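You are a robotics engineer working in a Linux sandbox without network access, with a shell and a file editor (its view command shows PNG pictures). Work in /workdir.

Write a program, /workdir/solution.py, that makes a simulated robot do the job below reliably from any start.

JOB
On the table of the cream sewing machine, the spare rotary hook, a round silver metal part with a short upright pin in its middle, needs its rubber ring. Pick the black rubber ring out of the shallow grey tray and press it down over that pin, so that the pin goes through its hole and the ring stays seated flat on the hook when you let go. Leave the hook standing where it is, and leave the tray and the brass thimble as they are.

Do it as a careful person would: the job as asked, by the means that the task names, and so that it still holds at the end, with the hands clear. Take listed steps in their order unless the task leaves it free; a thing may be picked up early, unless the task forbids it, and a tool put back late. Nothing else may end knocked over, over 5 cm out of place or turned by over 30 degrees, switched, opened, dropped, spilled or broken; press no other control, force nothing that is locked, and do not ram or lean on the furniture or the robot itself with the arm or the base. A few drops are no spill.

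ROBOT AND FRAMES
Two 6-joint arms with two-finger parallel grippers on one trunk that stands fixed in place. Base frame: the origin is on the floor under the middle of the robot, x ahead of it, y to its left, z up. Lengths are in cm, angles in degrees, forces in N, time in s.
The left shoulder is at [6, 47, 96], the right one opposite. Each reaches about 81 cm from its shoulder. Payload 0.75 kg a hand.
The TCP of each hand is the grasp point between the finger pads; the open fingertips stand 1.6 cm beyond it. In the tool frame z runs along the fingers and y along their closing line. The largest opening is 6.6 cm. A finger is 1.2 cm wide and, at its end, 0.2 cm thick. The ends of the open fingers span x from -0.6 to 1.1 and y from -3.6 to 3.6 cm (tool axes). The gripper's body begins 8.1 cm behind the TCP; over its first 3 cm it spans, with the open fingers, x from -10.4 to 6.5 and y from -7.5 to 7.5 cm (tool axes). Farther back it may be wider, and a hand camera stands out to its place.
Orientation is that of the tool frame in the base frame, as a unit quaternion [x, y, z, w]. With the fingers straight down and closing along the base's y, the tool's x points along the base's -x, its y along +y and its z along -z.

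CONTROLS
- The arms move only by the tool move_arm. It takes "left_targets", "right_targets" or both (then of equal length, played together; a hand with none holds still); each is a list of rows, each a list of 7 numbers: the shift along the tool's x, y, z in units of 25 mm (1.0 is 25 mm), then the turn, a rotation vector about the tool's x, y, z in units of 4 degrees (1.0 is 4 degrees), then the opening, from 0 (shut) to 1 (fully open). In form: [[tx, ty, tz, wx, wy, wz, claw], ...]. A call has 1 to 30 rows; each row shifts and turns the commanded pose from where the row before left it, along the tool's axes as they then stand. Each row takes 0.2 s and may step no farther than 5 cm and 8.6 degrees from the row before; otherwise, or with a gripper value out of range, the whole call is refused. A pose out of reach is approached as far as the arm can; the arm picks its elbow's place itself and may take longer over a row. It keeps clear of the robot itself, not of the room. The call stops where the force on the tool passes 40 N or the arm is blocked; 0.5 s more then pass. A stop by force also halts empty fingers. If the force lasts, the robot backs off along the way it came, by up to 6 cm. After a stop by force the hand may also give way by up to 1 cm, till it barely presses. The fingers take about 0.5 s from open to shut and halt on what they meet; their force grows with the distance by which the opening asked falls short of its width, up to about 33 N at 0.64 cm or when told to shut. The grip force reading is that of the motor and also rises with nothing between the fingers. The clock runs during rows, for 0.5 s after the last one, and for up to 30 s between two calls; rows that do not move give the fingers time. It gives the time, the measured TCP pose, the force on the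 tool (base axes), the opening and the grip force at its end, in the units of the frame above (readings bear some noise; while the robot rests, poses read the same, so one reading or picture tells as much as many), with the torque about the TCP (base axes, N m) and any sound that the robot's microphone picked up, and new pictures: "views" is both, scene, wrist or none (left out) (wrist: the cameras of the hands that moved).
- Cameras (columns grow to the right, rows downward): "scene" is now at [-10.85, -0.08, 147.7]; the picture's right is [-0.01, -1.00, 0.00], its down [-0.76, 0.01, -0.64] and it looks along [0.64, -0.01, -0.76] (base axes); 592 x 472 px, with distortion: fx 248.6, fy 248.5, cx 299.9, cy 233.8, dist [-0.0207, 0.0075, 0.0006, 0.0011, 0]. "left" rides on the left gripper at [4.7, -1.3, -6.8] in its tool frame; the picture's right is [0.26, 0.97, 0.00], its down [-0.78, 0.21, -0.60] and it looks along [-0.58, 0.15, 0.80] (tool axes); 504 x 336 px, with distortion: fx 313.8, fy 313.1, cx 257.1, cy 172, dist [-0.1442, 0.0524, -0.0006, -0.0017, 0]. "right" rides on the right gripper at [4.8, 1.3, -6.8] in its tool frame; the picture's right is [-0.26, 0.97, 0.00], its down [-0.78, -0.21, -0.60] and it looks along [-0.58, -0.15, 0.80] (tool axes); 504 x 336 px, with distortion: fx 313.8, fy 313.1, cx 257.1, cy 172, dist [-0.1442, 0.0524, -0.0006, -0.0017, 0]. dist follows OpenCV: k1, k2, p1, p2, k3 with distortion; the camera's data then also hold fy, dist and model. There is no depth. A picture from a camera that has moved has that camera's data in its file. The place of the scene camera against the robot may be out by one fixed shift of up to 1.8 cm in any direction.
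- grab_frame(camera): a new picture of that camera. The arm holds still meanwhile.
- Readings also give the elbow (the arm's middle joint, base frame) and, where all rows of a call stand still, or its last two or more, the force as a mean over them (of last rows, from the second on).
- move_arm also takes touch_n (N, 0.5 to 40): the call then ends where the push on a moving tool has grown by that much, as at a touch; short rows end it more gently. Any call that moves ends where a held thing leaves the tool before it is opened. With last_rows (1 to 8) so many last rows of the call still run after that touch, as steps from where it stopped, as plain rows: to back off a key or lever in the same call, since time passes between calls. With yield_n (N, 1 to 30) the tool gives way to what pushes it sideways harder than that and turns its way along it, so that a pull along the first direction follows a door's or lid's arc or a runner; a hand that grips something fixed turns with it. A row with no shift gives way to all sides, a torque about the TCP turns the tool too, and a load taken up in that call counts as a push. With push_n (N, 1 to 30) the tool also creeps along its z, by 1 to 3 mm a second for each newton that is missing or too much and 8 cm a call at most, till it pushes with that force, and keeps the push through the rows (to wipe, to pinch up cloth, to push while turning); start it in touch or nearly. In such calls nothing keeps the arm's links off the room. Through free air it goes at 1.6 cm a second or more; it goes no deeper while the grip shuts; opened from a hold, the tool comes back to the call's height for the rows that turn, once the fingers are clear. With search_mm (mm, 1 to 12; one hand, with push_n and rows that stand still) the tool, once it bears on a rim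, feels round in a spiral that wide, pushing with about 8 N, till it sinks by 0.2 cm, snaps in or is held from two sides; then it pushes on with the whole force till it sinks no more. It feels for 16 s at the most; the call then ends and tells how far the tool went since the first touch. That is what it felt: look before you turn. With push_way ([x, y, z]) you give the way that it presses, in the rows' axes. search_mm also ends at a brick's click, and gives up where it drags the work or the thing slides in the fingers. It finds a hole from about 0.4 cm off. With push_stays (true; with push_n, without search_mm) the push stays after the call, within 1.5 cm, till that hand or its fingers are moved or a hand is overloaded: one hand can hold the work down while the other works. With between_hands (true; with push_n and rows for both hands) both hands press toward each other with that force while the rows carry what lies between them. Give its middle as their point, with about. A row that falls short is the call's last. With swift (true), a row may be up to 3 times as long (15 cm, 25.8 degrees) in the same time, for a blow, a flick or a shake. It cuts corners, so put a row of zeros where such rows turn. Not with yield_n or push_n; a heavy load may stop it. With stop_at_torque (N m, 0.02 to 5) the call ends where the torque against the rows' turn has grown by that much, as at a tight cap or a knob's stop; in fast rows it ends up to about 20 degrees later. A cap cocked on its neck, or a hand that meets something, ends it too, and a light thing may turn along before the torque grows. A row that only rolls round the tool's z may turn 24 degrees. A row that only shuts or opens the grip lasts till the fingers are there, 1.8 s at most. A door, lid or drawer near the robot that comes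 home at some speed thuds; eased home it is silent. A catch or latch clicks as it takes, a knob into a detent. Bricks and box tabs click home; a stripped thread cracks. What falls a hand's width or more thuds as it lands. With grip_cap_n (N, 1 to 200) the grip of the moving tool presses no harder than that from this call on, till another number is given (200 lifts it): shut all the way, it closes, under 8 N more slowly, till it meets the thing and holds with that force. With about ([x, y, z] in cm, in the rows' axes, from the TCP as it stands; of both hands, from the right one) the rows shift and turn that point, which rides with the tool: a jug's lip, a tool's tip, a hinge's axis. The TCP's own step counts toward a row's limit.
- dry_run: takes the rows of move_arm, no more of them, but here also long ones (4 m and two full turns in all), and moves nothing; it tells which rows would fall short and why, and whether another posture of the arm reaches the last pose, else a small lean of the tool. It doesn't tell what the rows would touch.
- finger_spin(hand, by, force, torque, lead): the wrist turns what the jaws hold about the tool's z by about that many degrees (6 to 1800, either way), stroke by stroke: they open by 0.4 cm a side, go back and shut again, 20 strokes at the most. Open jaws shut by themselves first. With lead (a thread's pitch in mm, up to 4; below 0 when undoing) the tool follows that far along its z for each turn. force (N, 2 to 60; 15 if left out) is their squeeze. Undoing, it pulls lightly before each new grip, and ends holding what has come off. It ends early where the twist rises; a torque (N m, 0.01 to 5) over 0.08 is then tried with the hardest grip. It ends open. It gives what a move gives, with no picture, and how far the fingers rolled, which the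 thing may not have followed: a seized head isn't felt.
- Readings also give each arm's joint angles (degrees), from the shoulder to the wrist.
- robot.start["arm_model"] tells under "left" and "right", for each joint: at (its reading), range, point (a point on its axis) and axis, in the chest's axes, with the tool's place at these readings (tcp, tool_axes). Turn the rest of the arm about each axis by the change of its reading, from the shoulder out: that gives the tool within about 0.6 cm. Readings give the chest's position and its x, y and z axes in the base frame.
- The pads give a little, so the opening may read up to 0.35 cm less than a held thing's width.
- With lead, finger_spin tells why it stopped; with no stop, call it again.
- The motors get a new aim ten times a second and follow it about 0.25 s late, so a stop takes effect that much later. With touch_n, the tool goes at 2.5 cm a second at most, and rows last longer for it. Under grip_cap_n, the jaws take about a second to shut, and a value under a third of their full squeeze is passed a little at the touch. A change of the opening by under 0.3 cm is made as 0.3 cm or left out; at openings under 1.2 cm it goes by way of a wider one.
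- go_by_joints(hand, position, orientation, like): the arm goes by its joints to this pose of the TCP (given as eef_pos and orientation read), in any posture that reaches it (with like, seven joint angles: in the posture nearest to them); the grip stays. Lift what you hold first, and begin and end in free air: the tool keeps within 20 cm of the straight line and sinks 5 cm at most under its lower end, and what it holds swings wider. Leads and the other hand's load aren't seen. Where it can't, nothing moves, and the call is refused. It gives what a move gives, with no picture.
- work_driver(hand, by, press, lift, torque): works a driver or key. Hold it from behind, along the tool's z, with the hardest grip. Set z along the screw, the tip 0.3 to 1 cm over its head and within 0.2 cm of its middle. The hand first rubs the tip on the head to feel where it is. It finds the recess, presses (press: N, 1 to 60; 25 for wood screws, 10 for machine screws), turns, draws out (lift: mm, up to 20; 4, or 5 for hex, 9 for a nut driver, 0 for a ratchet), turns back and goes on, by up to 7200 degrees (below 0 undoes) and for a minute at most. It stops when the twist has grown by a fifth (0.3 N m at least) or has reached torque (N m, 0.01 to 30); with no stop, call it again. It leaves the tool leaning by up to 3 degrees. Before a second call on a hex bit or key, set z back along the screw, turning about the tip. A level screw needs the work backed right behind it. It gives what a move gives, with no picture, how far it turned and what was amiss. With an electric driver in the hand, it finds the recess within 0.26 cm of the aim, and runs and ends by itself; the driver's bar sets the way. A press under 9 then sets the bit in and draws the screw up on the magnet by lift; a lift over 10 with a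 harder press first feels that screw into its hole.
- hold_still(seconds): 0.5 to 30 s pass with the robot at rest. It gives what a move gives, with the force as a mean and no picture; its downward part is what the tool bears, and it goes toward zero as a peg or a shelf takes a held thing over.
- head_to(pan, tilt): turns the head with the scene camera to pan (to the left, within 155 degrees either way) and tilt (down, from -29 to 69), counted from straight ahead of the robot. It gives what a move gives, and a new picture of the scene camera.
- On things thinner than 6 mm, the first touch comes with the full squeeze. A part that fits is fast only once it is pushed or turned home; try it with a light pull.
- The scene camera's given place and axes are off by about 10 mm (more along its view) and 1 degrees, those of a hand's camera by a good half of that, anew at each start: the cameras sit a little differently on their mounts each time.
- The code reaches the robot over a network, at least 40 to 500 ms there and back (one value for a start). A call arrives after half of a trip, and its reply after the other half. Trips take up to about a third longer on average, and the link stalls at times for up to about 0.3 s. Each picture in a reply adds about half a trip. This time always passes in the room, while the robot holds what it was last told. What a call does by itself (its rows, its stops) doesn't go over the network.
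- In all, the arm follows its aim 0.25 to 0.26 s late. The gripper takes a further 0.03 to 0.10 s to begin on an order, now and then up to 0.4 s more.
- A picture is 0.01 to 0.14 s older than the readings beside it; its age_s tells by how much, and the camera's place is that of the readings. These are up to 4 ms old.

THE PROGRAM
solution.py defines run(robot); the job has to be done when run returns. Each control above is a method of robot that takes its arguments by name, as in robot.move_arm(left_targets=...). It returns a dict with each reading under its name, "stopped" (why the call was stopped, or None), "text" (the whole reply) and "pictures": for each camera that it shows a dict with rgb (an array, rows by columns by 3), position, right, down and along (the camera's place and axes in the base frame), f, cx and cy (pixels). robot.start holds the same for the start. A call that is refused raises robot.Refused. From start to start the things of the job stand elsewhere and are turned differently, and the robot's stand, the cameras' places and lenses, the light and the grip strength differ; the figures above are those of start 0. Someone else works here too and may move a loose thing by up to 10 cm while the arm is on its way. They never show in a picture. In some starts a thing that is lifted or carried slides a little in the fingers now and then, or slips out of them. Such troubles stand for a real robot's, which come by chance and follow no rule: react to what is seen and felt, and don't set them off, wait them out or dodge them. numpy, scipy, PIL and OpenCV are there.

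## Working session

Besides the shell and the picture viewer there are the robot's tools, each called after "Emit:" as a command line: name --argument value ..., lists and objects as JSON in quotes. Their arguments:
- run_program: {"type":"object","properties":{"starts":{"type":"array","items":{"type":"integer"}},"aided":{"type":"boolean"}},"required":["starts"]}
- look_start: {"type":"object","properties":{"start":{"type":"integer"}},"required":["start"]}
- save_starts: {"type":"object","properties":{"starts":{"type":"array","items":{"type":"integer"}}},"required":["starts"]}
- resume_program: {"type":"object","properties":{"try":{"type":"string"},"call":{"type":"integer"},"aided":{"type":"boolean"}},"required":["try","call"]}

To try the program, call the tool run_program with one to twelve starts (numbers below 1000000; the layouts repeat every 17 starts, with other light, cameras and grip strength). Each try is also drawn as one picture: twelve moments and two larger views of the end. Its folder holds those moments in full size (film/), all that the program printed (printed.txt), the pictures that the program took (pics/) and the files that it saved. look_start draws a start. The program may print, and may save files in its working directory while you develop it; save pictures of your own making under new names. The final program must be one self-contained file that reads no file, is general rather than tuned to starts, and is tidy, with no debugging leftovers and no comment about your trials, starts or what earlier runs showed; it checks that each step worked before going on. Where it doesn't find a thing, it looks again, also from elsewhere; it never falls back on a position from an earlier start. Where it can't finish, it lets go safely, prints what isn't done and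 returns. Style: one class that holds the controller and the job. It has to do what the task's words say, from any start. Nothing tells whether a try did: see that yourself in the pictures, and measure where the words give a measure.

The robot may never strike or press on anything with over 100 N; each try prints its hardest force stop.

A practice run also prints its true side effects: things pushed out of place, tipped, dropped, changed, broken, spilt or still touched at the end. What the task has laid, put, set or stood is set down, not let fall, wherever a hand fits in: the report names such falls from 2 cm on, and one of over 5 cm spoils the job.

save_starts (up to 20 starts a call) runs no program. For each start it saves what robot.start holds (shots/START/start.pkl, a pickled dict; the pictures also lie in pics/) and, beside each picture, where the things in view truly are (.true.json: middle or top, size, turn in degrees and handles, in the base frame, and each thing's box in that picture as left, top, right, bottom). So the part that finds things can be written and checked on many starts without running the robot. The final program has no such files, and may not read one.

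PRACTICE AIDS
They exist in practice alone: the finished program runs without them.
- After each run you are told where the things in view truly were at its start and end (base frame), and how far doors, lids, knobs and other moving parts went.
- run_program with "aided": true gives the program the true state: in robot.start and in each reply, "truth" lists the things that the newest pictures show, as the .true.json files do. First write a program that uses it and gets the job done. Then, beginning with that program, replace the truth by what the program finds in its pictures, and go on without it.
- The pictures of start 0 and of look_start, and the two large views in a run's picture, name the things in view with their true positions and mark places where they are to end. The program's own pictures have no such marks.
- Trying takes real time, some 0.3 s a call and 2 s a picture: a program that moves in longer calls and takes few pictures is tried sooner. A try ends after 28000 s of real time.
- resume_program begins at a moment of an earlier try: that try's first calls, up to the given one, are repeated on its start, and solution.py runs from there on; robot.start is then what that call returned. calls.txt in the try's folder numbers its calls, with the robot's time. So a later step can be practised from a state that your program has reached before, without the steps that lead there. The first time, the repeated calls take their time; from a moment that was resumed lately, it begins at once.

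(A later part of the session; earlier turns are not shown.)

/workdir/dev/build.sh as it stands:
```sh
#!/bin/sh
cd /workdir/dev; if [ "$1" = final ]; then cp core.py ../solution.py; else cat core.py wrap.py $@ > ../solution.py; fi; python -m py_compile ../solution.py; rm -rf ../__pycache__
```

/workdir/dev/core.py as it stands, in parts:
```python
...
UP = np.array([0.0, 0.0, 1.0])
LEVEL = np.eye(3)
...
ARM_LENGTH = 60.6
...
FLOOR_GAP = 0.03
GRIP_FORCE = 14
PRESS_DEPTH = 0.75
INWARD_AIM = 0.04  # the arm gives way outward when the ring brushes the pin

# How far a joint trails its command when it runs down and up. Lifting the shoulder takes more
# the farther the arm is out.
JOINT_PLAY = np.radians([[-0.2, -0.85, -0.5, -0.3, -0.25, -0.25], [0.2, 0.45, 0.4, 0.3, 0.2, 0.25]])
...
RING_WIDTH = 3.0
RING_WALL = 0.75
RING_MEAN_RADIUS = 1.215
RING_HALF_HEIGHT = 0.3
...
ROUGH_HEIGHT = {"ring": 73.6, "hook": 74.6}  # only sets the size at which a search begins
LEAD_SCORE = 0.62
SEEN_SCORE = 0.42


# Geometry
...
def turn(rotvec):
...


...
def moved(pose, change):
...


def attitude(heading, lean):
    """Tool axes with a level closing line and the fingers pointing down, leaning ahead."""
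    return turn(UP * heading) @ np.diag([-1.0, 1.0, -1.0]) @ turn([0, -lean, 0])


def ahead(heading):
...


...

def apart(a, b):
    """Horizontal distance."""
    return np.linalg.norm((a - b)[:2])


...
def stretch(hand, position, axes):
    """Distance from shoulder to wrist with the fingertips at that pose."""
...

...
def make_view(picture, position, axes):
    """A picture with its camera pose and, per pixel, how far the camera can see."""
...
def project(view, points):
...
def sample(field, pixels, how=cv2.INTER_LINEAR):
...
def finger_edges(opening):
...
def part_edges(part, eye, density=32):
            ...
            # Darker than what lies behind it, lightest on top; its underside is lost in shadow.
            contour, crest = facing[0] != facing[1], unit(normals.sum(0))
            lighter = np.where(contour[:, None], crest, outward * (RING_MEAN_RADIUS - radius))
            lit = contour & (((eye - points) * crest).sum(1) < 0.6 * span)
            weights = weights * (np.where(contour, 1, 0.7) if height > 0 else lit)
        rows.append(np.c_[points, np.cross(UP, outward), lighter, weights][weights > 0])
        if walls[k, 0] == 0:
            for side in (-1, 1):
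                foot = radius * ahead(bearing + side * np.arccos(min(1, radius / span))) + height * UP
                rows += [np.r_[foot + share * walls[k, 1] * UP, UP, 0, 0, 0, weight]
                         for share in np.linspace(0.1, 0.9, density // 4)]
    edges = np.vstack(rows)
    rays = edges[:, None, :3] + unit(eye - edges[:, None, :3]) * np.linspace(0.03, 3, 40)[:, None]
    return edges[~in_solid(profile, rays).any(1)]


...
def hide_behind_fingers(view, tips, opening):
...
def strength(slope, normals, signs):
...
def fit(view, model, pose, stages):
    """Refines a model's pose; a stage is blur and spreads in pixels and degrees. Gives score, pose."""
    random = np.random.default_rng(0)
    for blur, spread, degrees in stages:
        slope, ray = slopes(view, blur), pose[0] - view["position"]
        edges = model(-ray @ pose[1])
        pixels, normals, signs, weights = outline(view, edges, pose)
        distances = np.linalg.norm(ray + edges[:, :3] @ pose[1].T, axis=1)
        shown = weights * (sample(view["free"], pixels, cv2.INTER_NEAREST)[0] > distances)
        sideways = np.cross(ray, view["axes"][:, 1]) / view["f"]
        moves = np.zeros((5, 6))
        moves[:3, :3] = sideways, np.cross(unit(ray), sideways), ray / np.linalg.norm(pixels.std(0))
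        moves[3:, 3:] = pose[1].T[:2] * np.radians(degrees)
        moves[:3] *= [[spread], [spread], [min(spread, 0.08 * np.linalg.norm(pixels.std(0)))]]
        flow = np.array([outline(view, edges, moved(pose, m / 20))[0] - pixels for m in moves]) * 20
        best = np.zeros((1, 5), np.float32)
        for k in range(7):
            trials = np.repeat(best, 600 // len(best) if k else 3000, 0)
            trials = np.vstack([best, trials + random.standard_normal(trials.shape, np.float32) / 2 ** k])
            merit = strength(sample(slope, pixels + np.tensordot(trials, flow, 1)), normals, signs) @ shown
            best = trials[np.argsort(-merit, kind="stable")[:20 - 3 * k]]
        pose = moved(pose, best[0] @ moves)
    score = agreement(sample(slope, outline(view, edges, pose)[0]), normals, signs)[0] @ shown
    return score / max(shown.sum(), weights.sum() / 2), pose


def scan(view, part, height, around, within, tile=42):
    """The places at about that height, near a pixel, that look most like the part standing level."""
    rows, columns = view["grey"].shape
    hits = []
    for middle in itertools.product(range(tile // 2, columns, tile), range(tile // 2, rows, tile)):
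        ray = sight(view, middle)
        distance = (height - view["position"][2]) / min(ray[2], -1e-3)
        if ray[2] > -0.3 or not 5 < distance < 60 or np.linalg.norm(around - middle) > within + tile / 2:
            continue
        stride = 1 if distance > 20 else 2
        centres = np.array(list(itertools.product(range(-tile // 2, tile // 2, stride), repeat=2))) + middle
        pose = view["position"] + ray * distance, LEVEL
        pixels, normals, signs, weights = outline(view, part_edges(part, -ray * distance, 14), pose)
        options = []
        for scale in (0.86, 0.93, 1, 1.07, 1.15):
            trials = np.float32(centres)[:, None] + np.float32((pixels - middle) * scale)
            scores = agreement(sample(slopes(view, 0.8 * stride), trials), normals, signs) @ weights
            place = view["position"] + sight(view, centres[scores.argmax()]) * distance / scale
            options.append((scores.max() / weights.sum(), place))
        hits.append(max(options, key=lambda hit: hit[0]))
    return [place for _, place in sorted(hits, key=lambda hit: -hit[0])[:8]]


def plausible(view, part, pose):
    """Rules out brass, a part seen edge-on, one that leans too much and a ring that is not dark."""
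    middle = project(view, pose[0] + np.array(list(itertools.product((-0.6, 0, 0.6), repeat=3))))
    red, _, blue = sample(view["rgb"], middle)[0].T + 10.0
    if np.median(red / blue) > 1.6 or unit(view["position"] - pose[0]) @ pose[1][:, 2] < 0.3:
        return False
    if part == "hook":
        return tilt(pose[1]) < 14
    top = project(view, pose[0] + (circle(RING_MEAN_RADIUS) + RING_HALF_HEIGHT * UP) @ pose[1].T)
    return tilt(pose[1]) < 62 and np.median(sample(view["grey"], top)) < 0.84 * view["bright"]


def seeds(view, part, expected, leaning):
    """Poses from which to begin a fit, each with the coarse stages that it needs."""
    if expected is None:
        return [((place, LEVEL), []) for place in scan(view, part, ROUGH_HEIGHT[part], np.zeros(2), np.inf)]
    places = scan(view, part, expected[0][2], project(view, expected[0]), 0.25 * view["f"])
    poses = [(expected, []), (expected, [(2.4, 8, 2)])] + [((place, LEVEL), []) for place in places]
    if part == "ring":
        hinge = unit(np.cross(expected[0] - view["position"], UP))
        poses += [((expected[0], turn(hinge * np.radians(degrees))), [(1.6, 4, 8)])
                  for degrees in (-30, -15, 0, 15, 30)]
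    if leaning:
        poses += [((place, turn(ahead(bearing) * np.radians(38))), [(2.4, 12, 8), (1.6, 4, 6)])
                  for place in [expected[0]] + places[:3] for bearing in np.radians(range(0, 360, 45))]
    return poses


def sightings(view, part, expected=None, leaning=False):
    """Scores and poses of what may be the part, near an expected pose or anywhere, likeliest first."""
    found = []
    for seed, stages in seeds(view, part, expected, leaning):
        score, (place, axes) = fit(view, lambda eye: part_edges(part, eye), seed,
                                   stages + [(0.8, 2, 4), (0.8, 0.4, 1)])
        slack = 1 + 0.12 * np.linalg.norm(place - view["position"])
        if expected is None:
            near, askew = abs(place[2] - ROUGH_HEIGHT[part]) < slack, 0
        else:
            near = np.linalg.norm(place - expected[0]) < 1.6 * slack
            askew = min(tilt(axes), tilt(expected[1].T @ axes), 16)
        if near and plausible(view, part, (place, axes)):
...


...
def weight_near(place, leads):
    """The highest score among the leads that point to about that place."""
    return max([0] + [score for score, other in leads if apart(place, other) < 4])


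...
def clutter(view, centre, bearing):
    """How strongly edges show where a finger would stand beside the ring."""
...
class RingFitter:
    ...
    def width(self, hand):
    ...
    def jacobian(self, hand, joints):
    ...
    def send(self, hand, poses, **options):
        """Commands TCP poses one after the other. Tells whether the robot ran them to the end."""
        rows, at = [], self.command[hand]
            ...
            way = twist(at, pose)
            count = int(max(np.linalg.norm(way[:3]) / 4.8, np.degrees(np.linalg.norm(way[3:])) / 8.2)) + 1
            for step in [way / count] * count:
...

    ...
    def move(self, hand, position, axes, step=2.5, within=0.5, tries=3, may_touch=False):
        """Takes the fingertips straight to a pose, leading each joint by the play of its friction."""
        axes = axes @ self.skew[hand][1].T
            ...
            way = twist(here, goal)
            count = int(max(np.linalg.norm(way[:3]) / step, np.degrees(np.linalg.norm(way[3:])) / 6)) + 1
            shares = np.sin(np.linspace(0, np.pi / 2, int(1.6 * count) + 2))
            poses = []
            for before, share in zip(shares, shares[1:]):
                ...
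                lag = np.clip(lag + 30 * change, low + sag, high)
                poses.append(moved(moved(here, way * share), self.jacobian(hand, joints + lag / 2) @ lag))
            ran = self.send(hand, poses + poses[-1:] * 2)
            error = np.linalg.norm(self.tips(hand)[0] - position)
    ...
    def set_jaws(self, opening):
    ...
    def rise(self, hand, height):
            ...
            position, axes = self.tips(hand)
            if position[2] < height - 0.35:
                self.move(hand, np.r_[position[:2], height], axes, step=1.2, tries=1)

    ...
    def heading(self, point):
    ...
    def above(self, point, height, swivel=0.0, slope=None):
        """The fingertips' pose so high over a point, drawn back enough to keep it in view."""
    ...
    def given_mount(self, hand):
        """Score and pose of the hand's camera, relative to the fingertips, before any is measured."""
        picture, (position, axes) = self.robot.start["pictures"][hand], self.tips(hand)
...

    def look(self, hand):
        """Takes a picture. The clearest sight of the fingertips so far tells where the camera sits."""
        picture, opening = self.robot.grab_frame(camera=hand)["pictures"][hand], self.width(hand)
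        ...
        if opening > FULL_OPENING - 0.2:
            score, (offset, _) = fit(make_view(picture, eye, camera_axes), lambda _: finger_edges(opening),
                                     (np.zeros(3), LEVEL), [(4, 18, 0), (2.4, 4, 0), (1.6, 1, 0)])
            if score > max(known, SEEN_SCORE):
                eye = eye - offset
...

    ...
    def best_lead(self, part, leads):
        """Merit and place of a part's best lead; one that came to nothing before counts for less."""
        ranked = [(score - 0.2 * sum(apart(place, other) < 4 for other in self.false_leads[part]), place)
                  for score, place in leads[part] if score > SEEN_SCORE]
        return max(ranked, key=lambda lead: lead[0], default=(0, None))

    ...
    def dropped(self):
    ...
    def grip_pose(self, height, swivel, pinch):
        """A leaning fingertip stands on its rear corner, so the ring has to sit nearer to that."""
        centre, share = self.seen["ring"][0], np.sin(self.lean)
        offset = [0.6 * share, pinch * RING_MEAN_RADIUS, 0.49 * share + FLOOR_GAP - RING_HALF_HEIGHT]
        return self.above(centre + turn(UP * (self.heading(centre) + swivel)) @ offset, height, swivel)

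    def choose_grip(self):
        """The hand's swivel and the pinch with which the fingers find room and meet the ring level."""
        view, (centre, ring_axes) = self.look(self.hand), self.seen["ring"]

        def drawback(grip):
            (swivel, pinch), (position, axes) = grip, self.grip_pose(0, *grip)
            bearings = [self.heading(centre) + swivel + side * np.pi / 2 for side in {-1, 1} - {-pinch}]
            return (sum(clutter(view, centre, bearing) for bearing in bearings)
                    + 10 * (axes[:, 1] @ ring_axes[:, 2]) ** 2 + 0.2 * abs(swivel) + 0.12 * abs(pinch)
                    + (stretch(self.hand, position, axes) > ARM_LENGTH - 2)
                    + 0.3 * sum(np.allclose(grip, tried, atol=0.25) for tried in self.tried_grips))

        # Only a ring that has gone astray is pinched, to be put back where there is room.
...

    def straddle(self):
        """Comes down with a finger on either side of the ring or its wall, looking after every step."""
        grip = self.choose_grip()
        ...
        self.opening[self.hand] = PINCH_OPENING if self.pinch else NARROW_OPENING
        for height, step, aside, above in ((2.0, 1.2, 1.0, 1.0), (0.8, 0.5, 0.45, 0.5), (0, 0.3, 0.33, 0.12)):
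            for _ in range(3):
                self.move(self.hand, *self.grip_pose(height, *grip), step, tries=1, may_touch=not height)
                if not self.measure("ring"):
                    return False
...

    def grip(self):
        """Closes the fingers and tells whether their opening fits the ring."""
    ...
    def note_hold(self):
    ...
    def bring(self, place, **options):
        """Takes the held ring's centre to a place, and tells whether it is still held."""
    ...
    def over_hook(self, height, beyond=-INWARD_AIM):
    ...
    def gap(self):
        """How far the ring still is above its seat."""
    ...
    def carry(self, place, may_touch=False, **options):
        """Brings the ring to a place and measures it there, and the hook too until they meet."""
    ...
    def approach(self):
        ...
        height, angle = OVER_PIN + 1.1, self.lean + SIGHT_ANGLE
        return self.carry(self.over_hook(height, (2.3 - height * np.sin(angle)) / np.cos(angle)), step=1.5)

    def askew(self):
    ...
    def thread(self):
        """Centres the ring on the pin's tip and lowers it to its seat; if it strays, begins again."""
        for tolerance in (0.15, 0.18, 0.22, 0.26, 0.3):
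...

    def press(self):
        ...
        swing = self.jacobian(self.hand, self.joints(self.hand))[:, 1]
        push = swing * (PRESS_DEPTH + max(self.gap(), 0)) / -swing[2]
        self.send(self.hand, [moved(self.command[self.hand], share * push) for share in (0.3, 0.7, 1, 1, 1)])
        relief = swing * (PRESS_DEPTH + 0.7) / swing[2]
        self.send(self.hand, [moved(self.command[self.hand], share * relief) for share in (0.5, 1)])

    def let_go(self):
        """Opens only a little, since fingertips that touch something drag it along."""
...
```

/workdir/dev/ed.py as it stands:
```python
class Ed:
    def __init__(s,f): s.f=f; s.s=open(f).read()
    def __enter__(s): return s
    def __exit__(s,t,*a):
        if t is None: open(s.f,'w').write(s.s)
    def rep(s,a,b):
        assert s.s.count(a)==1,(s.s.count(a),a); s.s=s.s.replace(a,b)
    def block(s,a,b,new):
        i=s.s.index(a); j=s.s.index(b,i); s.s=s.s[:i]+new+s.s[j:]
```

```bash
cd /workdir/dev && cat > e14.py <<'EOF'
from ed import Ed
with Ed('core.py') as e:
    e.rep('''                foot = radius * ahead(bearing + side * np.arccos(min(1, radius / span))) + height * UP
                rows += [np.r_[foot + share * walls[k, 1] * UP, UP, 0, 0, 0, weight]
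''', '''                flank = radius * ahead(bearing + side * np.arccos(min(1, radius / span)))
                rows += [np.r_[flank + (height + share * walls[k, 1]) * UP, UP, 0, 0, 0, weight]
''')
    e.rep('''    """Refines a model's pose; a stage is blur and spreads in pixels and degrees. Gives score, pose."""
''', '''    """Score and refined pose of a model. A stage is a blur and spreads in pixels and degrees."""
''')
    e.rep('''            trials = np.vstack([best, trials + random.standard_normal(trials.shape, np.float32) / 2 ** k])
            merit = strength(sample(slope, pixels + np.tensordot(trials, flow, 1)), normals, signs) @ shown
''', '''            trials += random.standard_normal(trials.shape, np.float32) / 2 ** k
            trials = np.vstack([best, trials])
            shifted = pixels + np.tensordot(trials, flow, 1)
            merit = strength(sample(slope, shifted), normals, signs) @ shown
''')
    e.rep('''def scan(view, part, height, around, within, tile=42):
    """The places at about that height, near a pixel, that look most like the part standing level."""
''', '''def scan(view, part, height, around=None, tile=42):
    """The places at about that height, near a pixel if given, that look most like the part."""
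''')
    e.rep('''        if ray[2] > -0.3 or not 5 < distance < 60 or np.linalg.norm(around - middle) > within + tile / 2:
            continue
''', '''        if ray[2] > -0.3 or not 5 < distance < 60:
            continue
        if around is not None and np.linalg.norm(around - middle) > 0.25 * view["f"] + tile / 2:
            continue
''')
    e.rep('''        centres = np.array(list(itertools.product(range(-tile // 2, tile // 2, stride), repeat=2))) + middle
''', '''        centres = grid(range(-tile // 2, tile // 2, stride), 2) + middle
''')
    e.rep('''np.array(list(itertools.product((-0.6, 0, 0.6), repeat=3))))''', '''grid((-0.6, 0, 0.6), 3))''')
    e.rep('''def apart(a, b):''', '''def grid(values, dimensions):
    return np.array(list(itertools.product(values, repeat=dimensions)))


def apart(a, b):''')
    e.rep('scan(view, part, ROUGH_HEIGHT[part], np.zeros(2), np.inf)', 'scan(view, part, ROUGH_HEIGHT[part])')
    e.rep('project(view, expected[0]), 0.25 * view["f"])', 'project(view, expected[0]))')
    e.rep('''                  for place in [expected[0]] + places[:3] for bearing in np.radians(range(0, 360, 45))]
''', '''                  for place in [expected[0]] + places[:3]
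                  for bearing in np.radians(range(0, 360, 45))]
''')
    e.rep('''"""Scores and poses of what may be the part, near an expected pose or anywhere, likeliest first."""''',
          '''"""Scores and poses of what may be the part, near a pose or anywhere, likeliest first."""''')
    e.rep('''def attitude(heading, lean):''', '''def steps_for(change, length, degrees):
    """How many steps of at most that size a change of pose takes."""
    shift, angle = np.linalg.norm(change[:3]), np.degrees(np.linalg.norm(change[3:]))
    return int(max(shift / length, angle / degrees)) + 1


def attitude(heading, lean):''')
    e.rep('''int(max(np.linalg.norm(way[:3]) / 4.8, np.degrees(np.linalg.norm(way[3:])) / 8.2)) + 1''', 'steps_for(way, 4.8, 8.2)')
    e.rep('''            count = int(max(np.linalg.norm(way[:3]) / step, np.degrees(np.linalg.norm(way[3:])) / 6)) + 1
            shares = np.sin(np.linspace(0, np.pi / 2, int(1.6 * count) + 2))
''', '''            shares = np.sin(np.linspace(0, np.pi / 2, int(1.6 * steps_for(way, step, 6)) + 2))
''')
    e.rep('''"""Takes the fingertips straight to a pose, leading each joint by the play of its friction."""''',
          '''"""Takes the fingertips straight to a pose, leading each joint by the play it has shown."""''')
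    e.rep('''                poses.append(moved(moved(here, way * share), self.jacobian(hand, joints + lag / 2) @ lag))
''', '''                lead = self.jacobian(hand, joints + lag / 2) @ lag
                poses.append(moved(moved(here, way * share), lead))
''')
    e.rep('''"""Score and pose of the hand's camera, relative to the fingertips, before any is measured."""''',
          '''"""Score and pose of the hand's camera relative to the fingertips, as the robot gives it."""''')
    e.rep('''"""Takes a picture. The clearest sight of the fingertips so far tells where the camera sits."""''',
          '''"""Takes a picture. The clearest sight of the fingertips yet tells where the camera sits."""''')
    e.rep('''            score, (offset, _) = fit(make_view(picture, eye, camera_axes), lambda _: finger_edges(opening),
                                     (np.zeros(3), LEVEL), [(4, 18, 0), (2.4, 4, 0), (1.6, 1, 0)])
''', '''            view = make_view(picture, eye, camera_axes)
            score, (offset, _) = fit(view, lambda _: finger_edges(opening), (np.zeros(3), LEVEL),
                                     [(4, 18, 0), (2.4, 4, 0), (1.6, 1, 0)])
''')
    e.rep('''        """Merit and place of a part's best lead; one that came to nothing before counts for less."""
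        ranked = [(score - 0.2 * sum(apart(place, other) < 4 for other in self.false_leads[part]), place)
''', '''        """Merit and place of a part's best lead; one that came to nothing before counts less."""
        failed = self.false_leads[part]
        ranked = [(score - 0.2 * sum(apart(place, other) < SAME_PLACE for other in failed), place)
''')
    e.rep('for score, other in leads if apart(place, other) < 4]', 'for score, other in leads if apart(place, other) < SAME_PLACE]')
    e.rep('SEEN_SCORE = 0.42\n', 'SEEN_SCORE = 0.42\nSAME_PLACE = 4  # how far two distant sightings of one thing may differ\n')
    e.rep('''        offset = [0.6 * share, pinch * RING_MEAN_RADIUS, 0.49 * share + FLOOR_GAP - RING_HALF_HEIGHT]
        return self.above(centre + turn(UP * (self.heading(centre) + swivel)) @ offset, height, swivel)
''', '''        offset = [0.6 * share, pinch * RING_MEAN_RADIUS, 0.49 * share + FLOOR_GAP]
        spot = centre - RING_HALF_HEIGHT * UP + turn(UP * (self.heading(centre) + swivel)) @ offset
        return self.above(spot, height, swivel)
''')
    e.rep('''"""The hand's swivel and the pinch with which the fingers find room and meet the ring level."""''',
          '''"""The swivel and pinch with which the fingers find room and meet the ring level."""''')
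    e.rep('''            bearings = [self.heading(centre) + swivel + side * np.pi / 2 for side in {-1, 1} - {-pinch}]
            return (sum(clutter(view, centre, bearing) for bearing in bearings)
                    + 10 * (axes[:, 1] @ ring_axes[:, 2]) ** 2 + 0.2 * abs(swivel) + 0.12 * abs(pinch)
                    + (stretch(self.hand, position, axes) > ARM_LENGTH - 2)
                    + 0.3 * sum(np.allclose(grip, tried, atol=0.25) for tried in self.tried_grips))
''', '''            crowding = sum(clutter(view, centre, self.heading(centre) + swivel + side * np.pi / 2)
                           for side in ([pinch] if pinch else [-1, 1]))
            slant = axes[:, 1] @ ring_axes[:, 2]
            too_far = stretch(self.hand, position, axes) > ARM_LENGTH - 2
            failures = sum(np.allclose(grip, tried, atol=0.25) for tried in self.tried_grips)
            effort = 0.2 * abs(swivel) + 0.12 * abs(pinch)
            return crowding + 10 * slant ** 2 + too_far + 0.3 * failures + effort
''')
    e.rep('''"""Comes down with a finger on either side of the ring or its wall, looking after every step."""''',
          '''"""Comes down with a finger on either side of the ring or its wall, looking at each step."""''')
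    e.rep('''        for height, step, aside, above in ((2.0, 1.2, 1.0, 1.0), (0.8, 0.5, 0.45, 0.5), (0, 0.3, 0.33, 0.12)):
            for _ in range(3):
                self.move(self.hand, *self.grip_pose(height, *grip), step, tries=1, may_touch=not height)
''', '''        for height, step, aside, above in DESCENT:
            for _ in range(3):
                pose = self.grip_pose(height, *grip)
                self.move(self.hand, *pose, step, tries=1, may_touch=not height)
''')
    e.rep('''
# How far a joint trails''', '''
# The stops on the way down to the ring: height, step, and the miss allowed sideways and upward.
DESCENT = ((2.0, 1.2, 1.0, 1.0), (0.8, 0.5, 0.45, 0.5), (0, 0.3, 0.33, 0.12))

# How far a joint trails''')
    e.rep('''        return self.carry(self.over_hook(height, (2.3 - height * np.sin(angle)) / np.cos(angle)), step=1.5)
''', '''        beyond = (2.3 - height * np.sin(angle)) / np.cos(angle)
        return self.carry(self.over_hook(height, beyond), step=1.5)
''')
    e.rep('''"""Centres the ring on the pin's tip and lowers it to its seat; if it strays, begins again."""''',
          '''"""Centres the ring on the pin and lowers it to its seat; if it strays, begins again."""''')
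    e.rep('''        push = swing * (PRESS_DEPTH + max(self.gap(), 0)) / -swing[2]
        self.send(self.hand, [moved(self.command[self.hand], share * push) for share in (0.3, 0.7, 1, 1, 1)])
        relief = swing * (PRESS_DEPTH + 0.7) / swing[2]
        self.send(self.hand, [moved(self.command[self.hand], share * relief) for share in (0.5, 1)])
''', '''        push, relief = -PRESS_DEPTH - max(self.gap(), 0), PRESS_DEPTH + 0.7
        for lift, shares in ((push, (0.3, 0.7, 1, 1, 1)), (relief, (0.5, 1))):
            start, way = self.command[self.hand], swing * lift / swing[2]
            self.send(self.hand, [moved(start, share * way) for share in shares])
''')
EOF
python e14.py; awk 'length>100{print FNR": "$0}' core.py; cat > t16.py <<'EOF'
import pickle,glob,core,core_v023 as old,numpy as np
L=pickle.load(open('/workdir/runs/023_start129/log.pkl','rb'))[0]
worst=0
for l in L[::3]:
    for part,exp,f in l['fits']:
        r=[]
        for m in (core,old):
            v=l['view']; v=m.make_view(v,v['position'],v['axes']); m.hide_behind_fingers(v,l['tips'],l['width']); r.append(m.sightings(v,part,exp))
        assert len(r[0])==len(r[1]); worst=max([worst]+[abs(a[1][0]-b[1][0]).max() for a,b in zip(*r)])
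print('largest difference',worst)
M=[(np.linalg.norm(m[7]),core.stretch(m[0],m[8][0]+m[8][1]@core.FINGERTIPS,m[8][1]),d[14:]) for d in glob.glob('/workdir/runs/02*') for m in pickle.load(open(d+'/log.pkl','rb'))[1]]
print(len(M),[(round(a),round(float(b),1),d) for a,b,d in sorted(M)[-8:]])
EOF
python t16.py; sed -n '/^class RingFitter/,$p' core.py | sed -n '/def lean_for/,$p'
```

```text
801:         """Sets a ring that is still held down where it lay, or notes where it fell; opens the hand."""
largest difference 0
2139 [(32, 55.2, '021_start12'), (32, 57.9, '023_start127'), (33, 55.4, '021_start12'), (34, 56.9, '021_start12'), (34, 58.9, '021_start8'), (34, 59.2, '021_start8'), (35, 57.6, '021_start12'), (35, 57.8, '020_start115')]
    def lean_for(self, hand):
        """How far the fingers must lean ahead to reach every place without stretching the arm."""
        places = [place for place, _ in self.seen.values()] + [self.rest]
        farthest = max(apart(place, SHOULDER[hand]) for place in places if place is not None)
        return np.arcsin(np.clip((farthest - WRIST_REACH) / HAND_LENGTH, -1, 1))

    def set_lean(self):
        self.lean = np.clip(self.lean_for(self.hand), 0, MAX_LEAN)

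    def choose_hand(self):
        if self.hand is None or self.lean_for(self.hand) > MAX_LEAN:
            self.hand, other = sorted(SIDE, key=self.lean_for)
            self.go_to_station(other, PARKED)
        self.set_lean()

    def holding(self):
        expected = RING_WALL if self.pinch else RING_WIDTH
        return self.held is not None and -0.4 < self.width(self.hand) - expected < 0.2

    def dropped(self):
        return self.held is not None and not self.holding()

    def grip_pose(self, height, swivel, pinch):
        """A leaning fingertip stands on its rear corner, so the ring has to sit nearer to that."""
        centre, share = self.seen["ring"][0], np.sin(self.lean)
        offset = [0.6 * share, pinch * RING_MEAN_RADIUS, 0.49 * share + FLOOR_GAP]
        spot = centre - RING_HALF_HEIGHT * UP + turn(UP * (self.heading(centre) + swivel)) @ offset
        return self.above(spot, height, swivel)

    def choose_grip(self):
        """The swivel and pinch with which the fingers find room and meet the ring level."""
        view, (centre, ring_axes) = self.look(self.hand), self.seen["ring"]

        def drawback(grip):
            (swivel, pinch), (position, axes) = grip, self.grip_pose(0, *grip)
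            crowding = sum(clutter(view, centre, self.heading(centre) + swivel + side * np.pi / 2)
                           for side in ([pinch] if pinch else [-1, 1]))
            slant = axes[:, 1] @ ring_axes[:, 2]
            too_far = stretch(self.hand, position, axes) > ARM_LENGTH - 2
            failures = sum(np.allclose(grip, tried, atol=0.25) for tried in self.tried_grips)
            effort = 0.2 * abs(swivel) + 0.12 * abs(pinch)
            return crowding + 10 * slant ** 2 + too_far + 0.3 * failures + effort

        # Only a ring that has gone astray is pinched, to be put back where there is room.
        astray = self.rest is not None and all(apart(centre, place) > RING_MEAN_RADIUS
                                               for place in (self.rest, self.seen["hook"][0]))
        pinches = (0, -1, 1) if astray else (0,)
        return min(itertools.product(np.radians(range(-90, 91, 10)), pinches), key=drawback)

    def straddle(self):
        """Comes down with a finger on either side of the ring or its wall, looking at each step."""
        grip = self.choose_grip()
        self.tried_grips.append(grip)
        self.pinch = grip[1]
        self.opening[self.hand] = PINCH_OPENING if self.pinch else NARROW_OPENING
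        for height, step, aside, above in DESCENT:
            for _ in range(3):
                pose = self.grip_pose(height, *grip)
                self.move(self.hand, *pose, step, tries=1, may_touch=not height)
                if not self.measure("ring"):
                    return False
                if height > 1:
                    self.level_by("ring")
                miss = self.tips(self.hand)[0] - self.grip_pose(height, *grip)[0]
                if np.linalg.norm(miss[:2]) < aside and miss[2] < above:
                    break
            else:
                # A ring that leans on something can be caught higher up.
                return tilt(self.seen["ring"][1]) > 10 and np.linalg.norm(miss) < 1.2
        return True

    def grip(self):
        """Closes the fingers and tells whether their opening fits the ring."""
        if self.rest is None:
            self.rest = self.seen["ring"][0]
        self.set_jaws(0)
        self.note_hold()
        if self.holding():
            self.tried_grips.clear()
        return self.holding()

    def note_hold(self):
        (position, axes), ring = self.tips(self.hand), self.seen["ring"]
        self.held = (ring[0] - position) @ axes, axes.T @ ring[1]

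    def bring(self, place, **options):
        """Takes the held ring's centre to a place, and tells whether it is still held."""
        if self.holding():
            axes = attitude(self.heading(place), self.lean)
            self.move(self.hand, place - axes @ self.held[0], axes, **options)
            position, axes = self.tips(self.hand)
            self.seen["ring"] = position + axes @ self.held[0], axes @ self.held[1]
        return self.holding()

    def over_hook(self, height, beyond=-INWARD_AIM):
        face = self.seen["hook"][0]
        return face + height * UP + beyond * ahead(self.heading(face))

    def gap(self):
        """How far the ring still is above its seat."""
        return self.seen["ring"][0][2] - self.seen["hook"][0][2] - RING_HALF_HEIGHT

    def carry(self, place, may_touch=False, **options):
        """Brings the ring to a place and measures it there, and the hook too until they meet."""
        if not self.bring(place, may_touch=may_touch, **options):
            return False
        view, reckoned = self.look(self.hand), self.seen["ring"]
        if not self.measure("ring", view, within=1):
            self.seen["ring"] = reckoned
            return may_touch
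        self.note_hold()
        return may_touch or self.measure("hook", view)

    def approach(self):
        """Carries the ring low over the table to where it does not hide the hook."""
        self.rise(self.hand, self.over_hook(OVER_PIN + 0.8)[2])
        height, angle = OVER_PIN + 1.1, self.lean + SIGHT_ANGLE
        beyond = (2.3 - height * np.sin(angle)) / np.cos(angle)
        return self.carry(self.over_hook(height, beyond), step=1.5)

    def askew(self):
        return tilt(self.seen["ring"][1]) > MAX_RING_TILT

    def thread(self):
        """Centres the ring on the pin and lowers it to its seat; if it strays, begins again."""
        for tolerance in (0.15, 0.18, 0.22, 0.26, 0.3):
            for margin, slack in ((0.65, np.inf), (0.25, 0), (-0.15, 0.12)):
                place = self.over_hook(OVER_PIN + margin)
                if self.askew() or not self.carry(place, may_touch=margin < 0, step=0.5, tries=1):
                    return False
                if apart(self.seen["ring"][0], self.over_hook(0)) > tolerance + slack:
                    break
            else:
                seat = self.over_hook(RING_HALF_HEIGHT)
                for enough in (0.4, 0.8):
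                    if not self.carry(seat, may_touch=True, step=0.3, tries=1):
                        return False
                    if self.gap() < enough:
                        return True
        return False

    def press(self):
        """Presses by commanding the soft shoulder joint below the seat, then takes the load off."""
        swing = self.jacobian(self.hand, self.joints(self.hand))[:, 1]
        push, relief = -PRESS_DEPTH - max(self.gap(), 0), PRESS_DEPTH + 0.7
        for lift, shares in ((push, (0.3, 0.7, 1, 1, 1)), (relief, (0.5, 1))):
            start, way = self.command[self.hand], swing * lift / swing[2]
            self.send(self.hand, [moved(start, share * way) for share in shares])

    def let_go(self):
        """Opens only a little, since fingertips that touch something drag it along."""
        self.set_jaws(PINCH_OPENING if self.pinch else RING_WIDTH + 0.7)
        self.held = None
        self.rise(self.hand, self.tips(self.hand)[0][2] + 2.5)

    def put_back(self):
        """Sets a ring that is still held down where it lay, or notes where it fell; opens the hand."""
        if self.holding():
            self.rise(self.hand, self.rest[2] + 3.4)
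            self.bring(self.rest + 3.4 * UP, step=1.5)
            self.bring(self.rest + 0.3 * UP, step=0.5, tries=1, may_touch=True)
            self.seen["ring"] = self.rest, LEVEL
        if self.dropped():
            self.seen["ring"] = np.r_[self.tips(self.hand)[0][:2], self.rest[2]], LEVEL
        if self.held is not None:
            self.let_go()

    def seated(self):
        """Looks whether the ring lies flat, round the pin, at the height of the hook's face."""
        seat = self.over_hook(RING_HALF_HEIGHT, 0)
        for height in (3, 5):
            self.seen["ring"] = seat, LEVEL
            if (self.look_down_at("ring", height) and apart(self.seen["ring"][0], seat) < 1.5
                    and abs(self.gap()) < 0.75 and tilt(self.seen["ring"][1]) < 8):
                return True
        return False

    def attempt(self):
        """Goes through the job once. Gives None when it is done, else what went wrong."""
        hook_measured_by = self.hand if "hook" in self.seen else None
        if not self.survey():
            missing = " and the ".join(part for part in PROFILE if part not in self.seen)
            return f"the {missing} could not be found"
        self.choose_hand()
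        for part in ("ring",) if self.hand == hook_measured_by else ("hook", "ring"):
            if not self.inspect(part):
                return f"the {part} could not be made out from close by"
        if not (self.straddle() and self.grip()):
            return "the ring could not be gripped"
        if self.pinch or self.askew():
            return "the ring could not be gripped squarely"
        if not (self.approach() and self.thread()):
            return "the ring could not be brought over the pin"
        self.press()
        self.let_go()
        return None if self.seated() else "the ring is not seen to lie flat on the hook"

    def run(self, attempts=8):
        for _ in range(attempts):
            trouble = self.attempt()
            self.put_back()
            if trouble is None:
                break
        if self.hand:
            self.go_to_station(self.hand, PARKED)
        print(f"Not done: {trouble}." if trouble else "Done: the ring is seated on the hook.")


def run(robot):
    RingFitter(robot).run()
```

```bash
cd /workdir/dev && cat > e15.py <<'EOF'
from ed import Ed
with Ed('core.py') as e:
    e.block('    def holding(self)', '    def dropped', '''    def grip_width(self):
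        return RING_WALL if self.pinch else RING_WIDTH

    def holding(self):
        return self.held is not None and self.width(self.hand) > 0.55 * self.grip_width()

''')
    e.block('    def grip(self)', '    def note_hold', '''    def grip(self):
        """Closes the fingers, and lets go again unless their opening fits the ring."""
        self.set_jaws(0)
        if not -0.33 < self.width(self.hand) - self.grip_width() < 0.2:
            self.let_go()
            return False
        if self.rest is None:
            self.rest = self.seen["ring"][0]
        self.tried_grips.clear()
        self.note_hold()
        return True

''')
    e.rep('if position[2] < height - 0.35:', 'if position[2] < height - 0.35 and not self.dropped():')
    e.rep('"""Sets a ring that is still held down where it lay, or notes where it fell; opens the hand."""', '"""Sets a ring that is still held down where it lay, or notes where it fell, and lets go."""')
    e.rep('''        if self.holding():
            self.rise(self.hand, self.rest[2] + 3.4)
            self.bring(self.rest + 3.4 * UP, step=1.5)
''', '''        if self.holding():
            self.rise(self.hand, self.rest[2] + CARRY_HEIGHT)
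            self.bring(self.rest + CARRY_HEIGHT * UP, step=1.5)
''')
    e.rep('PRESS_DEPTH = 0.75\n', 'CARRY_HEIGHT = 3.4\nPRESS_DEPTH = 0.75\n')
EOF
python e15.py; awk 'length>100{print FNR": "$0}' core.py; cp core.py core_v024.py; ./build.sh final; cmp core.py ../solution.py && echo final
```

```text
final
```

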